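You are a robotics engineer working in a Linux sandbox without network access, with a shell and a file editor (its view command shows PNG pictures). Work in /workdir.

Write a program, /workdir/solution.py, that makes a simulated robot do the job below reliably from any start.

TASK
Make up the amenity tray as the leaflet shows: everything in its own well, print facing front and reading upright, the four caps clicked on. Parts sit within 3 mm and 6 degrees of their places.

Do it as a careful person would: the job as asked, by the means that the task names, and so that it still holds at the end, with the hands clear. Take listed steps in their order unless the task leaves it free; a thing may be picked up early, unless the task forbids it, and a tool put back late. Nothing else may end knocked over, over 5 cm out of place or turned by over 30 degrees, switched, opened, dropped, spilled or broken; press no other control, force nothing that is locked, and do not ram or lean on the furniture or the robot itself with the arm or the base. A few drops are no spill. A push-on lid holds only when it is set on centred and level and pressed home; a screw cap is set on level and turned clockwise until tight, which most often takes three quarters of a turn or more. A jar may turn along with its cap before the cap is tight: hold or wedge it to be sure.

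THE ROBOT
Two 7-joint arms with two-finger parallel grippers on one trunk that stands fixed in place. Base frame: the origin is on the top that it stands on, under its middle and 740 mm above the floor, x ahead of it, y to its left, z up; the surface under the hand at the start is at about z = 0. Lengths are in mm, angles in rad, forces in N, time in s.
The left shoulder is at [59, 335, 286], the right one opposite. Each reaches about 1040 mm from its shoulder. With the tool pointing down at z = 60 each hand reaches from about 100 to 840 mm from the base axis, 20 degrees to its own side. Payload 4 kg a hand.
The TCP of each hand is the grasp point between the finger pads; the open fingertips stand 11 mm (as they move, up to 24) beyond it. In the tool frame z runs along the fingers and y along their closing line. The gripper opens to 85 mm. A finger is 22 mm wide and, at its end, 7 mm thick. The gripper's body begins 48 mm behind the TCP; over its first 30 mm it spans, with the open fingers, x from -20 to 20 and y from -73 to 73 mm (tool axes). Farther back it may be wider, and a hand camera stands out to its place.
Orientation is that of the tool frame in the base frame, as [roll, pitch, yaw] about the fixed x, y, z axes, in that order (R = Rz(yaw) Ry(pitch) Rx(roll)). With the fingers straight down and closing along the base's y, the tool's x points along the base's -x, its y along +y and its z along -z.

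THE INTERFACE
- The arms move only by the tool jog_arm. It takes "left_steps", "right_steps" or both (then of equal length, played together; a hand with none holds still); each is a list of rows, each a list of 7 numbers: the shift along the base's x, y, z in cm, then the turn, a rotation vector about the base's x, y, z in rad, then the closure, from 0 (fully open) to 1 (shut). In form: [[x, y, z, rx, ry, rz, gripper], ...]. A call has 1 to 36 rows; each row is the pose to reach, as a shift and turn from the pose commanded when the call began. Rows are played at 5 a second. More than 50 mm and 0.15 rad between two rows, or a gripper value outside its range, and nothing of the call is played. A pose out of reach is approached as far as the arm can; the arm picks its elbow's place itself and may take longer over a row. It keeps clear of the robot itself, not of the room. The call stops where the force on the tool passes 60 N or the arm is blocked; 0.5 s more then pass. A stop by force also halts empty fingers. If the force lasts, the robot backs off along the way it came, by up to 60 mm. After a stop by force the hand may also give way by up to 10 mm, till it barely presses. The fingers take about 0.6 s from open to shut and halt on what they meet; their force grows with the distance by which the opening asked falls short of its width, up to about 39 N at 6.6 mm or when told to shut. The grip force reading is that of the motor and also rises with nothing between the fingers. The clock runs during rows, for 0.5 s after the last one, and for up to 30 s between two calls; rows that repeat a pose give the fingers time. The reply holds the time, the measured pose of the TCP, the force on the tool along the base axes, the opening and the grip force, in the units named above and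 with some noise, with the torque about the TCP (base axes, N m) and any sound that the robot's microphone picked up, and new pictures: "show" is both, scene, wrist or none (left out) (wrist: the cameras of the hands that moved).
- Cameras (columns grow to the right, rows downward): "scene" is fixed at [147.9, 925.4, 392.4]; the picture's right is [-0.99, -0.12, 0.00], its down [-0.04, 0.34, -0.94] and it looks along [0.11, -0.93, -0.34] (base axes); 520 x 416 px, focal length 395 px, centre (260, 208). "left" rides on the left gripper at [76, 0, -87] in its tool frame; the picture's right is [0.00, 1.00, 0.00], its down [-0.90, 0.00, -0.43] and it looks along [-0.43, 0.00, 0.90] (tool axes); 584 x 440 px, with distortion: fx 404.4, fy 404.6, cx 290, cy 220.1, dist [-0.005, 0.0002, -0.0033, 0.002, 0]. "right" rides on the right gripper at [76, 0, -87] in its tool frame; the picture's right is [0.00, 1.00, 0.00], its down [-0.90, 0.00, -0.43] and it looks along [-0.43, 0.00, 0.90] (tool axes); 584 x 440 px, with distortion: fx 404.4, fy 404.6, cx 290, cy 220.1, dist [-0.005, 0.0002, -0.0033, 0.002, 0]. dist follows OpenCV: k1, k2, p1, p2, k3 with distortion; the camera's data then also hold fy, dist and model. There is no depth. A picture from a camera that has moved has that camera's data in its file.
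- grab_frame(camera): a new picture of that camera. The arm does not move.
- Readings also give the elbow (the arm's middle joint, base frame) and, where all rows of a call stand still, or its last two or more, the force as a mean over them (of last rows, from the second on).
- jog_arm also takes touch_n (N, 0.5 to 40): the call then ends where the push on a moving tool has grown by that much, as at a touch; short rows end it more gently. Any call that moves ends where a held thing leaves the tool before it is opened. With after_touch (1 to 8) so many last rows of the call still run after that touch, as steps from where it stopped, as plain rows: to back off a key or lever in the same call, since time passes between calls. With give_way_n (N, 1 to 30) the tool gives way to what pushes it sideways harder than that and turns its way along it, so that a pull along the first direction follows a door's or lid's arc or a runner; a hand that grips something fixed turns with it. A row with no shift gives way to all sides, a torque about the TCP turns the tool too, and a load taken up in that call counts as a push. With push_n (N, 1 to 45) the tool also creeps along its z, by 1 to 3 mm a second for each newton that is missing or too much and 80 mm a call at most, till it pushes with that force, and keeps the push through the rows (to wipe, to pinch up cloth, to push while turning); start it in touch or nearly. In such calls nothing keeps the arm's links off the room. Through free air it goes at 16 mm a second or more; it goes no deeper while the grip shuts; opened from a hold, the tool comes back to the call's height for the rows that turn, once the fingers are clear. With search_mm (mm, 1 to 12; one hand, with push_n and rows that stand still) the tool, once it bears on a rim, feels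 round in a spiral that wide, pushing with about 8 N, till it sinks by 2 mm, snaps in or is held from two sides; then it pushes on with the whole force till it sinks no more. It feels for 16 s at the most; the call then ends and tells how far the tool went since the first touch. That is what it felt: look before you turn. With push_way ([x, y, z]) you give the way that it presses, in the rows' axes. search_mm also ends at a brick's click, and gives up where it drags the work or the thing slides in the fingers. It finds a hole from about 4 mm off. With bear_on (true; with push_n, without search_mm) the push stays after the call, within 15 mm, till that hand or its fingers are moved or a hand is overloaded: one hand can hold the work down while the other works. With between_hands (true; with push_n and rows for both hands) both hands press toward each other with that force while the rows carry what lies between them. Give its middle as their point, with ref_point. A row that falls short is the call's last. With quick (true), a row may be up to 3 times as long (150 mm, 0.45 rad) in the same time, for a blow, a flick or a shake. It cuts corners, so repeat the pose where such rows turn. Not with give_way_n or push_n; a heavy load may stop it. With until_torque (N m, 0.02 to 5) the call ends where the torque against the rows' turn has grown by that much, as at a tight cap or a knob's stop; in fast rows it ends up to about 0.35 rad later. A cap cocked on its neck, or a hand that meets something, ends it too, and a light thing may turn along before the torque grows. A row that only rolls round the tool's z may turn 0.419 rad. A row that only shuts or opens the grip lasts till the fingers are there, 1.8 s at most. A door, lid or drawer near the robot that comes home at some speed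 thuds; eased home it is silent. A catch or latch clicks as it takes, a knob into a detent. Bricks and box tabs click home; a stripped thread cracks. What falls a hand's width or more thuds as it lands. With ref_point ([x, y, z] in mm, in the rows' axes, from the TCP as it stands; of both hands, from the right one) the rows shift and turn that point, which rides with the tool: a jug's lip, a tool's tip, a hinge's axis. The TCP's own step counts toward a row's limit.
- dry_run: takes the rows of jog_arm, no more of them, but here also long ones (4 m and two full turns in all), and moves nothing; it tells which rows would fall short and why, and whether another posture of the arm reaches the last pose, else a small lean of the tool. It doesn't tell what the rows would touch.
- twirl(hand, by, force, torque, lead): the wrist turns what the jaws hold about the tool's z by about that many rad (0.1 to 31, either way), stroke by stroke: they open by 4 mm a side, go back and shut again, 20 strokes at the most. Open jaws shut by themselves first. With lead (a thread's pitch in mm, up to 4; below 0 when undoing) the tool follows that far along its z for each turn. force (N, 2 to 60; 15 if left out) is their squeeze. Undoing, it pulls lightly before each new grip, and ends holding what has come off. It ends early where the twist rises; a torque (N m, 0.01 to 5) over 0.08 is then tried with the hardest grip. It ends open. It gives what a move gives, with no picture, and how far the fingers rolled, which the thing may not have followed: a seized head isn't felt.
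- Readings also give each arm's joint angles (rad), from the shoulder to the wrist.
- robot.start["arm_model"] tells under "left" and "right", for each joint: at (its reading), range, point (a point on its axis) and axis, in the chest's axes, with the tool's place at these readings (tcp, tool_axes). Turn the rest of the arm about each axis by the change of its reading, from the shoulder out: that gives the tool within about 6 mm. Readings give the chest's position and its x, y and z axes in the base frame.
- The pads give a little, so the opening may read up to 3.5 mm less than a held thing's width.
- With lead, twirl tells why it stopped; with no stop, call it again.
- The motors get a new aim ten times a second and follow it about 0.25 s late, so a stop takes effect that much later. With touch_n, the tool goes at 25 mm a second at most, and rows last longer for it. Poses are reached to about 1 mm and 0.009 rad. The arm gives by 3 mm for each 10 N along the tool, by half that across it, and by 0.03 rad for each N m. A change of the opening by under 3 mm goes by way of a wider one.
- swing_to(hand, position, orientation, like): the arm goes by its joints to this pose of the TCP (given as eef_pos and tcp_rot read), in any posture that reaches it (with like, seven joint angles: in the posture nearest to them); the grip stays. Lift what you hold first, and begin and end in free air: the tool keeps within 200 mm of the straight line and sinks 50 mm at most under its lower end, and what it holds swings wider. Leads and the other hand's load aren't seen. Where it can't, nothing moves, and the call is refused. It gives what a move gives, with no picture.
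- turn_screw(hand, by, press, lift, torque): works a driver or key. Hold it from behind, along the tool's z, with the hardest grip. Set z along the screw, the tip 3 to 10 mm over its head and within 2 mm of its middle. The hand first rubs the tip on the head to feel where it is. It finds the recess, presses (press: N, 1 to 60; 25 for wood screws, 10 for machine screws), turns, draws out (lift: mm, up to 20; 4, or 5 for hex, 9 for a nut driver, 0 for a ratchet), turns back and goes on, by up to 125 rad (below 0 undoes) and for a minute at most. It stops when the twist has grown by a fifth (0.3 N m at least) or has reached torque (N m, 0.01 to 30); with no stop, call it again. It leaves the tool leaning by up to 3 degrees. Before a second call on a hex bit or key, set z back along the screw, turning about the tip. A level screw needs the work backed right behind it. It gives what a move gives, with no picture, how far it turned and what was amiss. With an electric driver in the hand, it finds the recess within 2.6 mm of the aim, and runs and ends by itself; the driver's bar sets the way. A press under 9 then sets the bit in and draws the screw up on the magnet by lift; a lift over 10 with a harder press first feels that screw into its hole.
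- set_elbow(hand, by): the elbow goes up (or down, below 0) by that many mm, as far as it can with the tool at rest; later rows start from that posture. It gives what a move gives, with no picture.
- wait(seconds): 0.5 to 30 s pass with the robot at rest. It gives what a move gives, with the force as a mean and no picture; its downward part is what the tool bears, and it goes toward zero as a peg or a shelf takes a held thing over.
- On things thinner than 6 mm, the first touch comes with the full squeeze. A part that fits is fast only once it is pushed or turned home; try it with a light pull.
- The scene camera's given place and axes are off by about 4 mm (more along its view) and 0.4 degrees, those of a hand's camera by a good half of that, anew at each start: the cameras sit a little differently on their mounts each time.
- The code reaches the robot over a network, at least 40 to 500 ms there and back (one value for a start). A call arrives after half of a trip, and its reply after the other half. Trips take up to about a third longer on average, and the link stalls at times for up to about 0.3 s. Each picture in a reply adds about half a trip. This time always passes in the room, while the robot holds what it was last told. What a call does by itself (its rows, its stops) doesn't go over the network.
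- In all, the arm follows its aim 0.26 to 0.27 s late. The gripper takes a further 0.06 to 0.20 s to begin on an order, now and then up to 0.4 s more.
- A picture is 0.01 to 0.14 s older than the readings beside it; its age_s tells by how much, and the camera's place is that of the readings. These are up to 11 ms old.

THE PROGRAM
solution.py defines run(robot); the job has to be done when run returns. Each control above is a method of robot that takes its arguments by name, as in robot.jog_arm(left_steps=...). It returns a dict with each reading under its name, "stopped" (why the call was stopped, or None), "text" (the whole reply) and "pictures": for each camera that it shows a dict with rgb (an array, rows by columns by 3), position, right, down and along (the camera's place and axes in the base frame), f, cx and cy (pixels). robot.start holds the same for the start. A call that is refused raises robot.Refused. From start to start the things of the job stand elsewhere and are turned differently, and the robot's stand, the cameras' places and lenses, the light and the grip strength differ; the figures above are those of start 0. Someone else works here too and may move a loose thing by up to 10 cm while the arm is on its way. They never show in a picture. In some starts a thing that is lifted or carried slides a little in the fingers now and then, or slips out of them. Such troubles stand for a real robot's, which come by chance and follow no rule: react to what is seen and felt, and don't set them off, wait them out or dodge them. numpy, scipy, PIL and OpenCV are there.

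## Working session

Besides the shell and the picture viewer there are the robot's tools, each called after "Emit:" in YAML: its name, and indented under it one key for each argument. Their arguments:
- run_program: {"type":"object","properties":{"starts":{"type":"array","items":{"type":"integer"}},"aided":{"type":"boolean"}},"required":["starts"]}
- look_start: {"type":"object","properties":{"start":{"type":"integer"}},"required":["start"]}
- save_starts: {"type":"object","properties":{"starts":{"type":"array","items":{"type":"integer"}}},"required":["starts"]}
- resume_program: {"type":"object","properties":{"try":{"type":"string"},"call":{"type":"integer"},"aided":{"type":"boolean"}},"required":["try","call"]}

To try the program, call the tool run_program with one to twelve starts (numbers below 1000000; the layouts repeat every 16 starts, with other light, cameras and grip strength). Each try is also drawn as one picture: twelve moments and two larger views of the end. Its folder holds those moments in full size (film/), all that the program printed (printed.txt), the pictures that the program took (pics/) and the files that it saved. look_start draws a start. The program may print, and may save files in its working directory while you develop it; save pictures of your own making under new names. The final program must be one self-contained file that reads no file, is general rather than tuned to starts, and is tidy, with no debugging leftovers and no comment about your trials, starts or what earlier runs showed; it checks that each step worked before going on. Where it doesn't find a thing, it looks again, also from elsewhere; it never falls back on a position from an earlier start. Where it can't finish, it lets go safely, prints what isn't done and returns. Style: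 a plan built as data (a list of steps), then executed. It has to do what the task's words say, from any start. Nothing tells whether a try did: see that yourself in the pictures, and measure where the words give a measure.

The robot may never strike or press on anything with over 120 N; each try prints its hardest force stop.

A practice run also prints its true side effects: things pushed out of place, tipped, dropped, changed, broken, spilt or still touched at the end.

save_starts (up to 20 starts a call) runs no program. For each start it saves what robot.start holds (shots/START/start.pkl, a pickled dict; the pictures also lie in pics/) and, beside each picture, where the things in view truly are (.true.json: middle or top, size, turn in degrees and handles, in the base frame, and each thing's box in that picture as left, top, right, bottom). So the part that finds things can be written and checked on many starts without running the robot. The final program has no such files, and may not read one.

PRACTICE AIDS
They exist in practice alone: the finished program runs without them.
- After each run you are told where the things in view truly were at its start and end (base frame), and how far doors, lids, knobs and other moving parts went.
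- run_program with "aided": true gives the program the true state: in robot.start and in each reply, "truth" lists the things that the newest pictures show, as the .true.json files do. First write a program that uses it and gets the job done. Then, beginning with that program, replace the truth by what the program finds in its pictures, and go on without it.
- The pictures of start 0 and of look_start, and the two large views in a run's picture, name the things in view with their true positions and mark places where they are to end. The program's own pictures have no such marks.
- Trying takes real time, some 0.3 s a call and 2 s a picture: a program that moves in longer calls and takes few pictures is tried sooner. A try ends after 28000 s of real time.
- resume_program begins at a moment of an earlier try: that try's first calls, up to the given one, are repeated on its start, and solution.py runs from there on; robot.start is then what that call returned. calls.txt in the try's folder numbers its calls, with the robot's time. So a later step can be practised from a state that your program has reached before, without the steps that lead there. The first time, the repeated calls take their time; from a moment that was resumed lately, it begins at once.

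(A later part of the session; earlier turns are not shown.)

```bash
cd /workdir && cat src/a_head.py src/b_things.py src/c_view.py
```

```text
"""Make up the amenity tray as the leaflet shows.

The hand cameras are calibrated on the tray, the parts are found by colour and
fitted by their edges, and each one is then picked up, measured in the hand, set
into its well and checked. Lengths are in mm, angles in rad, poses are 4 x 4.
"""
import itertools
from contextlib import suppress
from dataclasses import dataclass, field
from functools import cached_property, lru_cache

import cv2
import numpy as np
from scipy import ndimage
from scipy.optimize import least_squares
from scipy.spatial.transform import Rotation

# ------------------------------------------------------------------ geometry

X, Y, Z = np.eye(3)
DOWN = np.diag([-1.0, 1.0, -1.0, 1.0])


class Trouble(Exception):
    """A step did not work; the message says what was seen or felt."""


class NoWay(Trouble):
    """A hand cannot get to a pose, and has not set out for it."""


def make_pose(axes, place):
    pose = np.eye(4)
    pose[:3, :3], pose[:3, 3] = axes, place
    return pose


def shift(x=0.0, y=0.0, z=0.0):
    return make_pose(np.eye(3), (x, y, z))


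def turn(vector):
    return make_pose(cv2.Rodrigues(np.asarray(vector, float))[0], 0.0)


def nudge(six):
    """The pose given by three shifts and a rotation vector."""
    return shift(*six[:3]) @ turn(six[3:])


def standing(x, y, yaw, z=0.0):
    return shift(x, y, z) @ turn(Z * yaw)


def inverse(pose):
    return make_pose(pose[:3, :3].T, -pose[:3, 3] @ pose[:3, :3])


def carry(pose, points):
    """Points of a frame (or of a stack of frames) in the frame above it."""
    return points @ np.swapaxes(pose[..., :3, :3], -1, -2) + (
        pose[:3, 3] if pose.ndim == 2 else pose[..., None, :3, 3])


def turn_vector(pose):
    return Rotation.from_matrix(pose[:3, :3]).as_rotvec()


def angle_between(pose, other):
    return length(turn_vector(pose @ inverse(other)))


def yaw_of(pose):
    """The turn about the vertical that is left when the lean is taken out."""
    return np.arctan2(pose[1, 0] - pose[0, 1], pose[0, 0] + pose[1, 1])


def lean_of(pose):
    return np.arccos(np.clip(pose[2, 2], -1.0, 1.0))


def wrap(angle):
    return (angle + np.pi) % (2 * np.pi) - np.pi


def length(vectors):
    return np.linalg.norm(vectors, axis=-1)


def unit(vectors):
    return vectors / np.maximum(length(vectors), 1e-9)[..., None]


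def compass(count):
    """So many level unit vectors, evenly spread."""
    angles = np.arange(count) * 2 * np.pi / count
    return np.c_[np.cos(angles), np.sin(angles), np.zeros(count)]


@dataclass
class Solid:
    """A box about its middle; its upright edges may be rounded, up to a cylinder."""
    pose: np.ndarray
    half: tuple
    radius: float = 0.0

    def moved(self, pose):
        return Solid(pose @ self.pose, self.half, self.radius)

    def distance(self, points):
        out = np.abs((points - self.pose[:3, 3]) @ self.pose[:3, :3]) - self.half
        a, b, up = out[..., 0] + self.radius, out[..., 1] + self.radius, out[..., 2]
        side = np.hypot(np.maximum(a, 0), np.maximum(b, 0)) + np.minimum(np.maximum(a, b), 0) - self.radius
        return np.hypot(np.maximum(side, 0), np.maximum(up, 0)) + np.minimum(np.maximum(side, up), 0)


def cylinder(radius, low, high, x=0.0, y=0.0):
    return Solid(shift(x, y, (low + high) / 2), (radius, radius, (high - low) / 2), radius)


def block(width, depth, height):
    return Solid(shift(z=height / 2), (width / 2, depth / 2, height / 2))


def clearance(points, radii, solids, enough=40.0):
    """The narrowest gap between balls and solids, as far as it is under `enough`."""
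    flat = points.reshape(-1, 3)
    low, high = flat.min(0), flat.max(0)
    gap = enough
    for solid in solids:
        middle = solid.pose[:3, 3]
        if length(middle - np.clip(middle, low, high)) - length(np.array(solid.half)) - np.max(radii) < gap:
            gap = min(gap, np.min(solid.distance(points) - radii))
    return gap


def outline(x, y, z, width, depth=None, spacing=4.0):
    """Points and tangents round a level rectangle, or round a circle if it has no depth."""
    if depth is None:
        out = compass(int(np.pi * width / spacing))
        return out * width / 2 + (x, y, z), np.cross(Z, out)
    corners = np.array([(-1, -1, 0), (1, -1, 0), (1, 1, 0), (-1, 1, 0)]) * (width / 2, depth / 2, 0) + (x, y, z)
    return joined(segment(a, b, spacing) for a, b in zip(corners, np.roll(corners, -1, 0)))


def segment(a, b, spacing):
    count = max(int(length(b - a) / spacing) - 1, 1)
    return np.linspace(a, b, count + 2)[1:-1], np.tile(unit(b - a), (count, 1))


def joined(pieces):
    return tuple(np.concatenate(column) for column in zip(*pieces))


# ------------------------------------------------------------------ the hand

FULL_OPENING = 85.0
CAMERA = np.array([76.0, 0.0, -87.0])


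def fingertip(opening):
    """How far the fingertips stand beyond the TCP; they swing on a 57.5 mm link."""
    return np.sqrt(57.5 ** 2 - (opening / 2 - 5.7) ** 2) - 33.2


@lru_cache(maxsize=None)
def hand_balls(opening):
    """The hand as balls in the tool frame: middles and radii."""
    pad, tip = opening / 2, fingertip(opening)
    half = [(x, pad + out, tip - back, 0.0) for x in (-11, -4, 4, 11)
            for out, back in ((0, 0), (7, 0), (0, 12), (0, 24), (13.5, 7), (13.5, 17), (13.5, 28), (13.5, 38))]
    for x in (-9, 9):
        half += [(x * 1.3, pad + 9, tip - 47, 9), (x, 0, -61, 13), (x, 18, -64, 13), (x, 38, -75, 13)]
        half += [(x, y, z, 9) for y, z in np.linspace((pad + 25, tip - 52), (64, -78), 4)]
    half += [(58, 28, -152, 25)]
    middle = [(83, 0, -100, 27), (-38, 0, -102, 30), (58, 0, -152, 25), (0, 0, -110, 42), (0, 0, -140, 44)]
    middle += [(0, 0, z, 52) for z in range(-175, -330, -35)]
    balls = np.vstack([half, np.array(half) * (1, -1, 1, 1), middle])
    return balls[:, :3], balls[:, 3]


def finger_solids(opening):
    """What the fingers hide from the hand's own camera, in the tool frame."""
    pad, tip = opening / 2, fingertip(opening)
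    return [solid for side in (-1, 1) for solid in (
        Solid(shift(0, side * (pad + 7), tip - 19), (12.5, 8.5, 20.5)),
        Solid(shift(0, side * (pad + 17), tip - 58), (21, 19, 21)))]


# ------------------------------------------------------------------ the things

TRAY_TOP, WELL_FLOOR = 18.0, 6.0
TABLE = Solid(shift(300, 0, -50), (1000, 1500, 50))
LEAFLET_SOLIDS = [Solid(turn(X * -0.524) @ shift(z=153), (216, 6, 159)), block(425, 193, 6).moved(shift(y=96)),
                  block(425, 20, 170).moved(shift(y=115))]
CARD_BLOCK, CARD_FOOT = block(80, 32, 14), 3.0
WELLS = [*((x, 58, 31.7) for x in (-170, -124, -78, -32)), (20, 66, 57.3, 3.5), (85, 50, 57.7), (157, 50, 57.7),
         (-100, -12, 171.7, 25.7), (-100, -64, 171.7, 25.7), (55, -42, 57.8, 77.8),
         (150, -18, 53.7, 21.7), (150, -68, 53.7, 21.7)]  # x, y, then diameter or width and depth
TRAY_EDGES = joined(outline(x, y, TRAY_TOP, *size) for x, y, *size in [(0, 0, 400, 190), *WELLS])
TRAY = block(400, 190, TRAY_TOP)
QUARTER_TURNS = [make_pose(axes, 0.0) for axes in Rotation.create_group("O").as_matrix()]


class Shape:
    """A surface through level rings (half width, half depth, corner radius, height), kept as its edges."""

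    def __init__(self, rings, spacing=3.0):
        wide, deep, radius, _ = np.max(rings, 0)
        arc = np.linspace(0, np.pi / 2, int(radius / 2) + 4 if radius else 1)
        grid = np.array([[(sx * (w - r) + r * np.cos(a), sy * (d - r) + r * np.sin(a), z)
                          for i, (sx, sy) in enumerate(((1, 1), (-1, 1), (-1, -1), (1, -1)))
                          for a in (arc[:-1] if radius == wide else arc) + i * np.pi / 2] for w, d, r, z in rings])
        onward = np.roll(grid, -1, 1)
        sides = unit(np.cross((onward - grid)[:-1], grid[1:] - grid[:-1]))
        faces = np.concatenate([[np.tile(-Z, (grid.shape[1], 1))], sides, [np.tile(Z, (grid.shape[1], 1))]])
        edges = [(grid[i, j], onward[i, j], faces[i + 1, j], faces[i, j]) for i, j in np.ndindex(grid.shape[:2])]
        edges += [(grid[i, j], grid[i + 1, j], sides[i, j - 1], sides[i, j]) for i, j in np.ndindex(sides.shape[:2])]
        self.points, self.tangents, self.left, self.right = joined(
            np.broadcast_arrays(*segment(a, b, spacing), left, right) for a, b, left, right in edges)
        self.sharp = np.sum(self.left * self.right, 1) < 0.55
        self.vertices = grid.reshape(-1, 3)
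        self.size = np.array([2 * wide, 2 * deep, grid[..., 2].max()])
        self.middle = Z * self.size[2] / 2
        self.round = radius == wide
        self.flips = [shift(*self.middle) @ flip @ shift(*-self.middle) for flip in QUARTER_TURNS
                      if np.allclose(np.abs(carry(flip, self.size)), self.size, atol=4.1)]  # these hardly change its outline

    def foot(self, pose):
        """The height of its lowest point."""
        return carry(pose, self.vertices)[:, 2].min()

    def edges(self, eye):
        """Points and tangents of the edges seen from a place in its frame, and which of them are its outline."""
        left, right = (np.sum(face * (eye - self.points), 1) > 0 for face in (self.left, self.right))
        keep = (left != right) | (self.sharp & left)
        return self.points[keep], (self.tangents * np.where(left, -1, 1)[:, None])[keep], (left != right)[keep]


def turned_shape(*profile):
    return Shape([(radius, radius, radius, height) for radius, height in profile])


def box_shape(width, depth, height):
    return Shape([(width / 2, depth / 2, 0, 0), (width / 2, depth / 2, 0, height)], spacing=min(3, depth / 3))


def pebble_shape(width, depth, height, radius):
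    bulges = [(radius * np.sin(a), radius * (1 - np.cos(a))) for a in np.radians([20, 45, 70, 90])]
    rings = [(width / 2 - radius + out, depth / 2 - radius + out, out, z) for out, z in bulges]
    return Shape(rings + [(*ring, height - z) for *ring, z in rings[::-1]])


class Lettering:
    """Lines of print (text, half width, bottom, top) as a grid of spots on a face, flat or bent round a bottle."""
    GRAIN = 0.5

    def __init__(self, face, lines, radius=1e6):
        _, halves, bottoms, tops = zip(*lines)
        across, up = np.meshgrid(np.arange(-max(halves) - 1, max(halves) + 1.1, self.GRAIN),
                                 np.arange(min(bottoms) - 2.5, max(tops) + 2.1, self.GRAIN))
        ink = np.zeros(across.shape)
        for text, half, bottom, top in lines:
            sheet = cv2.putText(np.zeros((200, 1000), np.uint8), text, (50, 130), cv2.FONT_HERSHEY_SIMPLEX, 3, 1, 12)
            left, upper, wide, high = cv2.boundingRect(sheet)
            ink += ndimage.map_coordinates(ndimage.gaussian_filter(sheet * (0.6 if text == "-" else 1.0), 3), (
                upper + (top - up) / (top - bottom) * high, left + (across + half) / (2 * half) * wide), order=1)
        self.ink = self.detail(ndimage.gaussian_filter(ink, 1))
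        normals = np.dstack([np.sin(across / radius), 0 * up, np.cos(across / radius)])
        self.spots = carry(face, (normals - Z) * radius + up[..., None] * Y)
        self.normals = normals @ face[:3, :3].T
        self.face = face @ shift(y=up.mean())

    @staticmethod
    def detail(grid):
        """What is left of the grid's values without grain and shading."""
        grid = ndimage.gaussian_filter(grid, 1)
        return grid - ndimage.gaussian_filter1d(grid, 6, axis=0)


def front_face(depth):
    return shift(y=-depth / 2) @ turn(X * np.pi / 2)


@dataclass(eq=False)
class Kind:
    """What parts of one sort share. Their frame has its origin under the middle, the print facing -y."""
    shape: Shape
    solids: list
    sure: tuple  # a sighting needs these shares of the outline and of the colour
    pinches: list  # closing direction, width, reluctance
    heights: tuple  # where it may be pinched, best first
    bite: float  # how far the fingertips go past that point
    lettering: Lettering = None
    turns: int = 1  # in how many turns it fits its place
    sink: float = TRAY_TOP - WELL_FLOOR  # how deep it goes into or over what takes it
    aside: float = 0.0  # the pinch is so far off the middle, to keep one end in the camera's view
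    squeeze: float = 12.0  # the opening asked falls so far short of its width; cartons bear little

    @cached_property
    def grasps(self):
        """Ways to hold it: reluctance, width, and the tool's pose in its frame."""
        grasps = []
        for (across, width, cost), (rank, height), angle in itertools.product(
                self.pinches, enumerate(self.heights), np.radians(range(0, 360, 15))):
            along = carry(turn(across * angle), Y if across[2] else -Z)
            point = self.shape.middle if across[2] else Z * height + np.cross(Z, across) * self.aside
            tool = make_pose(np.c_[np.cross(across, along), across, along], point + along * (self.bite - fingertip(width)))
            points, radii = hand_balls(width)
            if clearance(carry(tool, points[radii > 0]), radii[radii > 0], self.solids) > 1:
                grasps.append((cost + rank, width, tool))
        return grasps

    @cached_property
    def rests(self):
        """Ways to rest on a level, with its middle over the origin, and how many holds each is from upright."""
        rests = []
        for way in (0 * Z, X, -X, Y, -Y, 2 * X):
            pose = turn(way * np.pi / 2) @ shift(*-self.shape.middle)
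            direct = any(np.allclose(way, across) for across, _, _ in self.pinches)
            rests.append((int(way.any()) * (2 - direct), shift(z=-self.shape.foot(pose)) @ pose))
        return rests


def both_ways(*pinches):
    return [(sign * across, width, cost) for across, width, cost in pinches for sign in (1, -1)]


BOTTLE = Kind(
    turned_shape((15, 0), (15, 54), (7, 72)), [cylinder(15, 0, 57), cylinder(8, 57, 72)], sure=(0.7, 0.3),
    pinches=[(way, 30, 1 + way[0]) for way in compass(24)], heights=(40, 47), bite=10,
    lettering=Lettering(turn(Z * -0.03) @ front_face(30), radius=15, lines=[
        ("Bramelune", 12.8, 41, 45), ("-", 7.5, 38.4, 39), ("-", 16, 31, 35.5), ("35 ml", 9.3, 23, 28.5)]))
CAP = Kind(
    turned_shape((11.4, 0), (11.4, 15)), [cylinder(11.5, 0, 15)], sure=(0.9, 0.55),
    pinches=both_ways((X, 23, 0)), heights=(6.5, 9.5), bite=4, turns=24, sink=10, squeeze=23)
CARD = Kind(
    box_shape(56, 3, 70), [block(56, 3, 70)], sure=(0.55, 0.2),
    pinches=both_ways((Y, 3, 0), (X, 56, 6)), heights=(50, 60), bite=10,
    lettering=Lettering(front_face(3), [("Bramelune", 19.5, 53.5, 59.5), ("-", 11, 46.3, 47.3), ("WELCOME", 24, 30.5, 37.5)]))
GLASS = Kind(
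    turned_shape((27, 0), (28, 85)), [cylinder(28, 0, 85)], sure=(0.88, 0.7),
    pinches=both_ways((X, 56, 0)), heights=(68, 76, 55), bite=12, turns=24)
KIT = Kind(
    box_shape(170, 24, 26), [block(170, 24, 26)], sure=(0.5, 0.5),
    pinches=both_ways((Y, 24, 0), (Z, 26, 0)), heights=(17.5, 20.5, 23), bite=3, aside=15, squeeze=4.5,
    lettering=Lettering(shift(z=26), [("DENTAL KIT", 40, -5, 5)]))
DISH = Kind(
    Shape([(28, 38, 6, 0), (28, 38, 6, 25.7)]), [block(56, 76, 26)], sure=(0.5, 0.75),
    pinches=both_ways((X, 56, 0), (Y, 76, 4)), heights=(17.5, 20.5, 23), bite=3, turns=2)
SOAP = Kind(
    pebble_shape(42, 62, 22, 5.4), [block(42, 62, 22)], sure=(0.55, 0.8),
    pinches=both_ways((X, 42, 0), (Y, 62, 1)), heights=(14.5, 17, 20), bite=3, turns=2, sink=10)
BOX = Kind(
    box_shape(52, 20, 56), [block(52, 20, 56)], sure=(0.62, 0.5),
    pinches=both_ways((Y, 20, 0), (X, 52, 1.5)), heights=(40, 46, 51), bite=8, squeeze=4.5,
    lettering=Lettering(front_face(20), [
        ("Bramelune", 18, 42.5, 48), ("-", 10.5, 36.3, 37.3), ("-", 22, 23, 30.5), ("-", 16, 8, 18)]))


@dataclass(eq=False)
class Part:
    """A step of the plan, and what is known of its part so far."""
    name: str
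    kind: Kind
    colour: str
    place: np.ndarray  # its pose on the tray
    rests_on: str = "tray"
    pose: np.ndarray = None
    last_place: np.ndarray = None
    in_view: bool = False
    print_seen: bool = False
    has_fallen: bool = False
    placed: bool = False
    failed_holds: list = field(default_factory=list)

    @property
    def middle(self):
        return carry(self.pose, self.kind.shape.middle)

    @property
    def solids(self):
        return [] if self.pose is None else [solid.moved(self.pose) for solid in self.kind.solids]


def make_plan():
    """The leaflet's steps in their order."""
    bottles = [("shampoo", "orange", -170), ("conditioner", "cream", -124),
               ("bath gel", "green", -78), ("body lotion", "pink", -32)]
    return [
        *(Part(name, BOTTLE, colour, shift(x, 58, WELL_FLOOR)) for name, colour, x in bottles),
        *(Part(f"cap of the {name}", CAP, "black", shift(x, 58, WELL_FLOOR + 62), name) for name, _, x in bottles),
        Part("welcome card", CARD, "red", shift(20, 66, WELL_FLOOR)),
        Part("left glass", GLASS, "table", shift(85, 50, WELL_FLOOR)),
        Part("right glass", GLASS, "table", shift(157, 50, WELL_FLOOR)),
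        Part("blue dental kit", KIT, "blue", shift(-100, -12, WELL_FLOOR)),
        Part("white dental kit", KIT, "white", shift(-100, -64, WELL_FLOOR)),
        Part("soap dish", DISH, "white", shift(55, -42, WELL_FLOOR)),
        Part("yellow soap", SOAP, "yellow", shift(55, -42, WELL_FLOOR + 16), "soap dish"),
        Part("shower cap box", BOX, "teal", shift(150, -18, WELL_FLOOR)),
        Part("cotton pads box", BOX, "purple", shift(150, -68, WELL_FLOOR)),
    ]


# ------------------------------------------------------------------ pictures

# Colours as the logarithms of red and of blue over green, with white at zero.
TINTS = {
    "table": [(-0.125, -0.055), (-0.19, -0.07)], "neutral": [(0, 0.01)], "cream": [(0.025, -0.11)],
    "wood": [(0.12, -0.07), (0.24, -0.16)],
    "orange": [(0.43, -0.62), (0.5, -0.9)], "green": [(-0.3, -0.25), (-0.5, -0.38)], "pink": [(0.3, 0.02)],
    "red": [(0.85, -0.1), (0.7, -0.25)], "blue": [(-0.3, 0.3)], "yellow": [(0.1, -0.52)], "teal": [(-0.52, 0)], "purple": [(0.18, 0.31)],
}
PALE = {"white": (-0.45, "neutral"), "paper": (-0.2, "neutral", "cream"), "table": (-0.75, "table")}  # least brightness


class View:
    """A picture of a hand's camera, with the hand's state when it was taken."""

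    def __init__(self, arm):
        picture = arm.reply["pictures"][arm.side]
        self.arm, self.tool, self.opening = arm, arm.pose, arm.read("width")
        self.rgb = np.asarray(picture["rgb"], np.float32)
        axes = Rotation.from_matrix(np.c_[picture["right"], picture["down"], picture["along"]]).as_matrix()
        self.given = make_pose(axes, picture["position"])
        self.focal = np.array([picture["f"], picture.get("fy", picture["f"])])
        self.centre = np.array([picture["cx"], picture["cy"]])
        self.distortion = picture.get("dist", np.zeros(5))
        self.size = np.array(self.rgb.shape[1::-1])
        self.fingers = [solid.moved(self.tool) for solid in finger_solids(self.opening)]

    @property
    def pose(self):
        return self.given @ self.arm.lens_fix

    @property
    def eye(self):
        return self.pose[:3, 3]

    def logs(self):
        """Each pixel's tint as the camera gives it, and the logarithm of its brightness."""
        logs = np.log(cv2.GaussianBlur(self.rgb, (0, 0), 0.7) + 10)
        return logs[..., ::2] - logs[..., 1:2], logs.mean(2)

    @cached_property
    def shades(self):
        """The number of each pixel's nearest tint, and the logarithm of its brightness over the table's."""
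        tint, light = self.logs()
        red, blue = (tint[..., i] - np.float32(self.arm.colour_cast[i]) for i in (0, 1))
        nearest = np.argmin([np.min([(red - r) ** 2 + (blue - b) ** 2 for r, b in tints], 0)
                             for tints in TINTS.values()], 0).astype(np.uint8)
        return nearest, light - (np.median(light[nearest == 0]) if np.mean(nearest == 0) > 0.05 else 5.1)

    def colour(self, name):
        """Where the picture has this colour."""
        nearest, light = self.shades

        def tinted(*names):
            return np.isin(list(TINTS), names)[nearest]

        if name == "black":
            mask = tinted("neutral", "cream", "table") & (light < -0.75) | tinted("neutral") & (light < -0.25)
        elif name in PALE:
            mask = tinted(*PALE[name][1:]) & (light > PALE[name][0])
        else:
            mask = tinted(name)
        return mask.astype(np.float32)

    @cached_property
    def open_field(self):
        """Where the picture shows neither the fingers nor its own border."""
        mask = np.zeros(self.size[::-1], np.float32)
        mask[2:-2, 2:-2] = 1
        for solid in self.fingers:
            corners = np.array(list(itertools.product((-1, 1), repeat=3))) * solid.half
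            fill_hull(mask, self.project(carry(solid.pose, corners)), 0)
        return mask

    def project(self, points):
        local = carry(inverse(self.pose), points)
        depth = np.maximum(local[..., 2], 0.3 * length(local[..., :2]) + 1e-6)
        x, y = local[..., 0] / depth, local[..., 1] / depth
        k1, k2, p1, p2, k3 = self.distortion
        r = x * x + y * y
        gain = 1 + r * (k1 + r * (k2 + r * k3))
        return np.stack([x * gain + 2 * p1 * x * y + p2 * (r + 2 * x * x),
                         y * gain + 2 * p2 * x * y + p1 * (r + 2 * y * y)], -1) * self.focal + self.centre

    def on_level(self, pixels, height):
        """Where the rays of these pixels meet a level plane (without the slight distortion)."""
        flat = (np.asarray(pixels) - self.centre) / self.focal
        rays = np.concatenate([flat, np.ones_like(flat[..., :1])], -1) @ self.pose[:3, :3].T
        return self.eye + rays * (height - self.eye[2]) / np.minimum(rays[..., 2:], -0.05)

    def sees(self, points, solids=(), border=3):
        pixels = self.project(points)
        inside = np.all((pixels > border) & (pixels < self.size - 1 - border), -1)
        return inside & in_sight(self.eye, points, [*self.fingers, *solids])


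def in_sight(eye, points, solids):
    """Which points no solid hides from the eye."""
    free = np.ones(points.shape[:-1], bool)
    middle = points.reshape(-1, 3).mean(0)
    sight, extent = middle - eye, length(points - middle).max()
    for solid in solids:
        offset = solid.pose[:3, 3] - eye
        if length(offset - sight * np.clip(offset @ sight / (sight @ sight), 0, 1)) > extent + np.linalg.norm(solid.half):
            continue
        start = carry(inverse(solid.pose), eye)
        ray = carry(inverse(solid.pose), points) - start + 1e-9
        ends = (np.multiply.outer((-1, 1), solid.half) - start) / ray[..., None, :]
        enter, leave = ends.min(-2).max(-1), ends.max(-2).min(-1)
        if solid.radius:
            a, b = np.sum(ray[..., :2] ** 2, -1), ray[..., :2] @ start[:2]
            root = np.sqrt(np.maximum(b * b - a * (start[:2] @ start[:2] - solid.radius ** 2), 0))
            enter, leave = np.maximum(enter, (-b - root) / a), np.minimum(leave, (root - b) / a)
        free &= np.maximum(enter, 0) >= np.minimum(leave, 1 - 0.5 / length(ray))
    return free


def fill_hull(mask, pixels, value=1):
    cv2.fillConvexPoly(mask, cv2.convexHull(np.round(pixels * 8).astype(np.int32)), value, shift=3)
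    return mask


def colour_cast(views):
    """How far a camera's tints are off, told by the commonest pale green in its pictures: the table's."""
    tints = np.concatenate([tint[light > 4.2][::7] for tint, light in map(View.logs, views)])
    tints = tints[(tints.sum(1) < -0.12) & (tints.sum(1) > -0.3)]
    middle = np.median(tints, 0)
    for _ in range(5):
        middle = np.median(tints[length(tints - middle) < np.percentile(length(tints - middle), 50)], 0)
    return middle - TINTS["table"][0]


def sample(image, pixels):
    """The image's values at pixels of any shape."""
    flat = pixels.reshape(-1, 2).astype(np.float32)
    padded = np.resize(flat, (len(flat) // 1024 + 1, 1024, 2))
    values = cv2.remap(image, padded, None, cv2.INTER_LINEAR, borderMode=cv2.BORDER_REPLICATE)
    return values.reshape(-1, *image.shape[2:])[:len(flat)].reshape(pixels.shape[:-1] + image.shape[2:])
```

```bash
cd /workdir && cat src/d_fit.py src/e_find.py src/e_print.py
```

```text
# ------------------------------------------------------------------ fitting edges

PROFILE_STEP = 0.5


class Crossings:
    """Short lines through a picture, across the places where a model's edges should be."""

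    def __init__(self, view, pose, points, tangents, reach):
        self.view, self.points = view, points
        self.pixels = view.project(carry(pose, points))
        along = unit(view.project(carry(pose, points + 0.1 * tangents)) - self.pixels)
        self.normals = np.c_[along[:, 1], -along[:, 0]]
        self.offsets = np.arange(-np.ceil(reach) - 1, np.ceil(reach) + 1.1, PROFILE_STEP)
        self.lines = self.pixels[:, None] + self.offsets[:, None] * self.normals[:, None]
        colours = np.mean([sample(view.rgb, self.lines + along[:, None] * side) for side in (-1, 0, 1)], 0)
        self.strength = length(ndimage.gaussian_filter1d(colours, 1.3, axis=1, order=1, mode="nearest")) / PROFILE_STEP

    def moved(self, pose):
        """How far along its line each edge lies at this pose, in pixels."""
        return np.sum((self.view.project(carry(pose, self.points)) - self.pixels) * self.normals, -1)

    def found(self, spread, contrast=8.0):
        """The offset of the best edge near the middle of each line, and a weight for it."""
        before, here, after = self.strength[:, :-2], self.strength[:, 1:-1], self.strength[:, 2:]
        peaks = here * (here >= before) * (here > after)
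        at = np.arange(len(peaks)), np.argmax(np.sqrt(peaks) * np.exp(-0.5 * (self.offsets[1:-1] / spread) ** 2), 1)
        between = 0.5 * (before[at] - after[at]) / np.minimum(before[at] - 2 * here[at] + after[at], -1e-6)
        return self.offsets[1:-1][at[1]] + np.clip(between, -1, 1) * PROFILE_STEP, np.clip(peaks[at] / contrast - 0.3, 0, 1)


def tray_crossings(view, tray, solids, reach):
    points, tangents = TRAY_EDGES
    seen = view.sees(carry(tray, points), solids, reach + 2)
    return Crossings(view, tray, points[seen], tangents[seen], reach)


def fit_tray(views, tray, solids, calibrate=False):
    """The tray's pose from its edges and, if asked, the camera's true place on the hand."""
    arm, guess = views[0].arm, tray
    for reach in (8, 4, 2):
        sets = [tray_crossings(view, tray, solids, reach) for view in views]
        edges = [crossings.found(0.7 * reach) for crossings in sets]
        fix = np.r_[arm.lens_fix[:3, 3], turn_vector(arm.lens_fix)]

        def misfit(numbers):
            if calibrate:
                arm.lens_fix = nudge(numbers[3:])
            pose = tray @ standing(*numbers[:3])
            change = inverse(guess) @ pose  # held back a little, for pictures that show few edges
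            return np.concatenate([*((c.moved(pose) - offset) * weight for c, (offset, weight) in zip(sets, edges)),
                                   np.tile([*change[:2, 3] / 12, yaw_of(change) * 40], 9)])

        best = least_squares(misfit, np.r_[0, 0, 0, fix if calibrate else []], loss="cauchy", f_scale=0.2 * reach, x_scale="jac")
        misfit(best.x)
        tray = tray @ standing(*best.x[:3])
    weight = np.concatenate([weight for _, weight in edges])
    return tray, np.mean((np.abs(best.fun[:len(weight)]) < 1) & (weight > 0.3))


def say_of(slopes):
    """A weight for each edge point that is greater where few others tell the same, as at a long box's ends."""
    return np.sum(slopes * np.linalg.solve(slopes @ slopes.T + np.eye(len(slopes)), slopes), 0) ** 0.7


def fit_part(views, part, pose, frame, spread, solids):
    """A part's pose by its edges, and the share of its outline that is found there.

    It may be off the given pose by about `spread`: three shifts and three turns in `frame`.
    """
    spread = np.asarray(spread, float)
    basis = np.diag(spread)[spread > 0]
    contrast = 2.5 if part.kind is GLASS else 5.0
    scatter = np.random.default_rng(0).normal(size=(1500, len(basis)))
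    scatter[0] = 0

    def pose_at(numbers):
        return frame @ nudge(numbers @ basis) @ inverse(frame) @ pose

    def cross(numbers, reach):
        now, sets, is_outline = pose_at(numbers), [], []
        for view in views:
            points, tangents, outer = part.kind.shape.edges(carry(inverse(now), view.eye))
            seen = view.sees(carry(now, points), solids)
            sets.append(Crossings(view, now, points[seen], tangents[seen], reach))
            is_outline += list(outer[seen])
        nudged = [pose_at(numbers + 0.01 * way) for way in np.eye(len(basis))]
        return sets, np.hstack([[crossings.moved(near) * 100 for near in nudged] for crossings in sets]), np.array(is_outline)

    numbers = np.zeros(len(basis))
    _, slopes, is_outline = cross(numbers, 1)
    if is_outline.sum() < 10:
        return pose, 0.0
    pixels = np.percentile(length(slopes.T), 90)
    colours = [view.colour(part.colour) * (part.kind is not GLASS) for view in views]
    for scale in (1.0, 0.3):
        sets, slopes, is_outline = cross(numbers, 2.5 * scale * pixels + 2)
        inside = np.vstack([sample(colour, crossings.lines) for colour, crossings in zip(colours, sets)])
        merit = np.tanh(np.vstack([crossings.strength for crossings in sets]) / (2 * contrast))
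        merit -= is_outline[:, None] * 5 * ndimage.gaussian_filter1d(inside, 3, axis=1, order=1, mode="nearest")
        merit *= say_of(slopes)[:, None]
        step = np.zeros(len(basis))
        for width in scale * np.array([1.0, 0.4, 0.15]):
            blurred = ndimage.gaussian_filter1d(merit, 1 + 0.25 * width * pixels, axis=1, mode="constant")
            trials = step + scatter * width
            at = np.clip(np.round((trials @ slopes - sets[0].offsets[0]) / PROFILE_STEP), 0, merit.shape[1] - 1)
            total = blurred[np.arange(len(merit)), at.astype(int)].sum(1)
            step = trials[np.argmax(total * (1 - 0.02 * length(numbers + trials) ** 2))]
        numbers = numbers + step
    for reach in (3, 2):
        sets, slopes, is_outline = cross(numbers, reach)
        offset, weight = joined(crossings.found(0.6 * reach, contrast) for crossings in sets)
        slopes, numbers = np.vstack([slopes, is_outline]), np.r_[numbers, 0]  # blur may swell the whole outline
        for _ in range(5):
            trust = 0.3 * weight / (1 + (offset / (0.3 * reach)) ** 2)
            step = np.linalg.solve((slopes * trust) @ slopes.T + np.eye(len(slopes)), (slopes * trust) @ offset - numbers)
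            numbers, offset = numbers + step, offset - step @ slopes
        numbers, offset = numbers[:-1], offset + 0.5 * numbers[-1]
    say = is_outline * say_of(slopes[:-1])
    return pose_at(numbers), np.sum(say * weight * (np.abs(offset) < 1.2)) / (say.sum() + 1e-9)


def fit_resting(view, part, pose, solids, slack):
    """As fit_part, for a part that can only have slid on what it rests on."""
    shape = part.kind.shape
    middle = carry(pose, shape.middle)
    spin = 0 if shape.round and abs(pose[2, 2]) > 0.99 else slack / length((carry(pose, shape.vertices) - middle)[:, :2]).max()
    return fit_part([view], part, pose, shift(*middle), (slack, slack, 0, 0, 0, spin), solids)


# ------------------------------------------------------------------ finding things

CELL = 4.0
AROUND = compass(24)[:, :2]
MAP_CELLS = np.stack(np.meshgrid(np.arange(-100, 900, CELL), np.arange(-1000, 1000, CELL), [0.0], indexing="ij"), -1)[:, :, 0]


def colour_maps(views, names, height):
    """For each cell of the map, the share of the views that show each of these colours there."""
    sums, count = np.zeros((len(names), *MAP_CELLS.shape[:2]), np.float32), 1e-3
    for view in views:
        pixels = view.project(MAP_CELLS + Z * height)
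        seen = sample(view.open_field, pixels)
        sums += [sample(view.colour(name), pixels) * seen for name in names]
        count = count + seen
    return sums / count


def best_match(evidence, pattern, yaws):
    """The standing pose at which a pattern (a function of points in its frame) best matches a map."""
    steps = np.arange(-62, 63) * CELL
    patch = np.stack(np.meshgrid(steps, steps, [0.0], indexing="ij"), -1)[:, :, 0]
    matches = []
    for yaw in yaws:
        kernel = pattern(carry(turn(Z * -yaw), patch)).astype(np.float32)
        match = cv2.filter2D(evidence, -1, kernel / np.abs(kernel).sum(), borderType=cv2.BORDER_CONSTANT)
        matches.append((match.max(), *MAP_CELLS.reshape(-1, 3)[match.argmax(), :2], yaw))
    score, *numbers = max(matches)
    return standing(*numbers), score


def find_tray(views):
    def pattern(points):
        out = TRAY.distance(points + Z * 9)
        wells = np.any([length(points[..., :2] - (x, y)) < size[0] / 2 if len(size) == 1 else
                        np.all(np.abs(points[..., :2] - (x, y)) < np.array(size) / 2, -1) for x, y, *size in WELLS], 0)
        return np.where((out < 0) & ~wells, 1, -1) * (out < 16)

    wood, table, cream = colour_maps(views, ("wood", "table", "cream"), TRAY_TOP)
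    return best_match(wood - table - cream, pattern, np.radians(np.arange(0, 360, 2.5)))


def find_leaflet(views):
    """The middle of the leaflet's foot: a strip of paper with the table before it and beside it."""
    def pattern(points):
        x, y = np.abs(points[..., 0]), points[..., 1]
        return np.where((x < 210) & (y > 0), 1, -1) * (x < 230) * (y > -16) * (y < np.where(x > 190, 50, 16))

    paper, table = colour_maps(views, ("paper", "table"), 8.0)
    return best_match(paper - table, pattern, np.radians(np.arange(-130, -49, 2)))


def find_table(views):
    """The corners of the table top, as a contour in x and y."""
    green = ndimage.binary_opening(colour_maps(views, ["table"], 0.0)[0] > 0.5, iterations=3)
    labels, _ = ndimage.label(green)
    return cv2.convexHull(MAP_CELLS[labels == np.argmax(np.bincount(labels[green]))][:, :2].astype(np.float32))


def extents(pixels):
    """How far a set of pixels reaches in each of the directions round it."""
    return np.max(pixels @ AROUND.T, -2)


def patches(view, part):
    """The extents of the patches of a part's colour."""
    own = cv2.morphologyEx(view.colour(part.colour) * view.open_field, cv2.MORPH_OPEN, np.ones((2, 2)))
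    scale = view.focal[0] / view.eye[2]
    mask = cv2.morphologyEx(own, cv2.MORPH_CLOSE, np.ones((int(2 * scale) * 2 + 1,) * 2)).astype(np.uint8)
    hulls = map(cv2.convexHull, cv2.findContours(mask, cv2.RETR_EXTERNAL, cv2.CHAIN_APPROX_SIMPLE)[0])
    face = np.prod(np.sort(part.kind.shape.size)[::2]) * scale ** 2
    return [extents(hull[:, 0]) for hull in hulls if max(0.1 * face, 40) < cv2.contourArea(hull) < 40 * face]


def patch_misfit(drawn, patch):
    """The shift that lays drawn extents best over a patch's, and by how much they then stand out all round."""
    slide = (patch - drawn) @ AROUND * 2 / len(AROUND)
    return slide, drawn + slide @ AROUND.T - patch


def patch_guesses(view, part, rest):
    """Poses at which the part, resting in this way, would cover a patch of its colour."""
    shape = part.kind.shape
    middle = carry(rest, shape.middle)
    yaws = [0] if shape.round and abs(rest[2, 2]) > 0.99 else np.radians(range(-180, 180 if shape.round else 0, 4))
    for patch in patches(view, part):
        centre = patch_misfit(0, patch)[0]
        place = view.on_level(centre, middle[2])
        poses = np.array([standing(*place[:2], yaw) for yaw in yaws]) @ shift(*-middle[:2]) @ rest
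        slides, spare = patch_misfit(extents(view.project(carry(poses, shape.vertices))), patch)
        best = np.argmin(np.mean(np.maximum(spare, -3 * spare), 1))
        size = np.mean(patch)
        if -0.3 * size < np.mean(spare[best]) < 1.3 * size:
            loose = AROUND[np.argmax(spare[best])] * spare[best].max()
            for end in (0, 1, -1) if length(loose) > 6 else (0,):
                yield shift(*(view.on_level(centre + slides[best] + end * loose, middle[2]) - place)) @ poses[best]


def glass_guesses(view, height):
    """Poses at which a standing glass's faint, darker outline shows on the table."""
    radius, tall = GLASS.shape.size[0] / 2, GLASS.shape.size[2]
    light = cv2.GaussianBlur(view.logs()[1], (0, 0), 1.2)
    plain = cv2.erode(view.colour("table") * view.open_field, np.ones((5, 5)))
    slope = np.dstack(np.gradient(light)[::-1])
    slope *= (plain / np.maximum(length(slope), 0.02))[..., None]
    columns, rows = np.meshgrid(np.arange(0, view.size[0], 3), np.arange(0, view.size[1], 3))
    places = view.on_level(np.dstack([columns, rows]), height + tall / 2) - Z * tall / 2
    score = 0
    for out in compass(24):
        rim_is_outline = (places + out * radius - view.eye) @ out > 0
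        points = places + out * radius + Z * tall * rim_is_outline[..., None]
        pixels = view.project(points)
        along = unit(view.project(points + np.cross(out, Z)) - pixels)
        score = score + np.sum(sample(slope, pixels) * along[..., ::-1] * (1, -1), -1) / 24
    return [shift(*place) for place in places[(score > 0.35) & (score == ndimage.maximum_filter(score, 9))]]


def colour_share(view, part, pose, solids):
    """The share of the part's colour inside its outline, less the share just outside."""
    shape = part.kind.shape
    if part.kind is GLASS and shape.foot(pose) > 3:
        return 1.0  # off the table it has no colour to go by
    points, _, is_outline = shape.edges(carry(inverse(pose), view.eye))
    rim, middle = carry(pose, points[is_outline]), carry(pose, shape.middle)
    sight = unit(middle - view.eye)
    outward = unit(rim - middle - np.outer((rim - middle) @ sight, sight))
    colour = view.colour(part.colour)

    def share(spots):
        seen = view.sees(spots, solids)
        return np.sum(sample(colour, view.project(spots)) * seen) / max(seen.sum(), 0.5 * len(spots))

    inside = share(np.vstack([middle + (rim - middle) * t for t in (0.3, 0.55, 0.7, 0.85)]))
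    return inside if part.kind is GLASS else inside - share(rim + 7 * outward)


def share_in_view(view, part, pose, solids):
    """How much of the part's outline this view could show."""
    points, _, is_outline = part.kind.shape.edges(carry(inverse(pose), view.eye))
    return view.sees(carry(pose, points[is_outline]), solids).mean()


def distance_between(part, pose, other):
    """How far apart the part's corners are in two poses, at the most."""
    return length(carry(pose - other, part.kind.shape.vertices)).max()


def turned_like(part, pose, other):
    """Of the poses that give the part the same outline, the one nearest to another."""
    if part.kind.shape.round:
        return pose @ turn(Z * yaw_of(inverse(pose) @ other))
    return min((pose @ flip for flip in part.kind.shape.flips), key=lambda twin: angle_between(twin, other))


def sighting(view, part, guess, solids, slack=4.0):
    """The part's pose near a guess, and a mark for it that is 1 or more where it is surely there."""
    pose, support = fit_resting(view, part, guess, solids, slack)
    if support > 0.3 and distance_between(part, pose, guess) > 1.5 * slack:
        pose, support = fit_resting(view, part, pose, solids, slack)
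    return pose, support / part.kind.sure[0] * np.clip(colour_share(view, part, pose, solids) / part.kind.sure[1], 0, 1)


# ------------------------------------------------------------------ reading print

def print_match(view, part, pose, solids):
    """How well the picture shows the part's print where this pose has it; zero if that place can't be seen."""
    lettering = part.kind.lettering
    spots = carry(pose, lettering.spots)
    seen = np.sum((lettering.normals @ pose[:3, :3].T) * unit(view.eye - spots), -1) > 0.22
    if seen.mean() > 0.55:
        seen &= view.sees(spots, solids)
    if seen.mean() <= 0.55:
        return 0.0
    found = lettering.detail(np.log(sample(view.rgb, view.project(spots)).mean(-1) + 10))[seen]
    ink = lettering.ink[seen] * (-1 if part.kind is BOTTLE or part.colour == "white" else 1)
    return found @ ink / np.sqrt((found @ found + 0.015 ** 2 * len(ink)) * (ink @ ink))


def print_normal(part, pose):
    return (pose @ part.kind.lettering.face)[:3, 2]


def faces_eye(part, pose, eye):
    """Whether the print would be read well from there: not too flat on, a bottle's from its front."""
    x, _, z = unit(carry(inverse(pose @ part.kind.lettering.face), eye))
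    return z > 0.35 and abs(x) < 0.5 * z if part.kind.shape.round else z > 0.48


def lookalikes(part, degrees):
    """The poses that its outline leaves open; a round part's in these turns."""
    shape = part.kind.shape
    if shape.round:
        return [part.pose @ turn(Z * angle) for angle in np.radians(degrees)]
    poses = [part.pose @ flip for flip in shape.flips if part.has_fallen or flip[2, 2] > 0.5]
    poses.sort(key=lambda pose: 3 * lean_of(pose) + angle_between(pose, part.pose))
    return [shift(z=shape.foot(part.pose) - shape.foot(pose)) @ pose for pose in poses]


def read_print(view, part, solids):
    """Of the poses that its outline leaves open, the one that the part's print shows, and how well."""
    def best_of(poses, depths):
        marks = [max(print_match(view, part, shift(*print_normal(part, pose) * depth) @ pose, solids) for depth in depths)
                 for pose in poses]
        return poses[np.argmax(marks)], max(marks)

    poses = lookalikes(part, range(0, 360, 5))
    if not part.kind.shape.round:
        return best_of(poses, np.linspace(-1.6, 1.6, 5))
    rough, _ = best_of(poses, [0])
    return best_of([rough @ turn(Z * angle) for angle in np.radians(np.arange(-4, 4.1, 0.5))], [0])
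```

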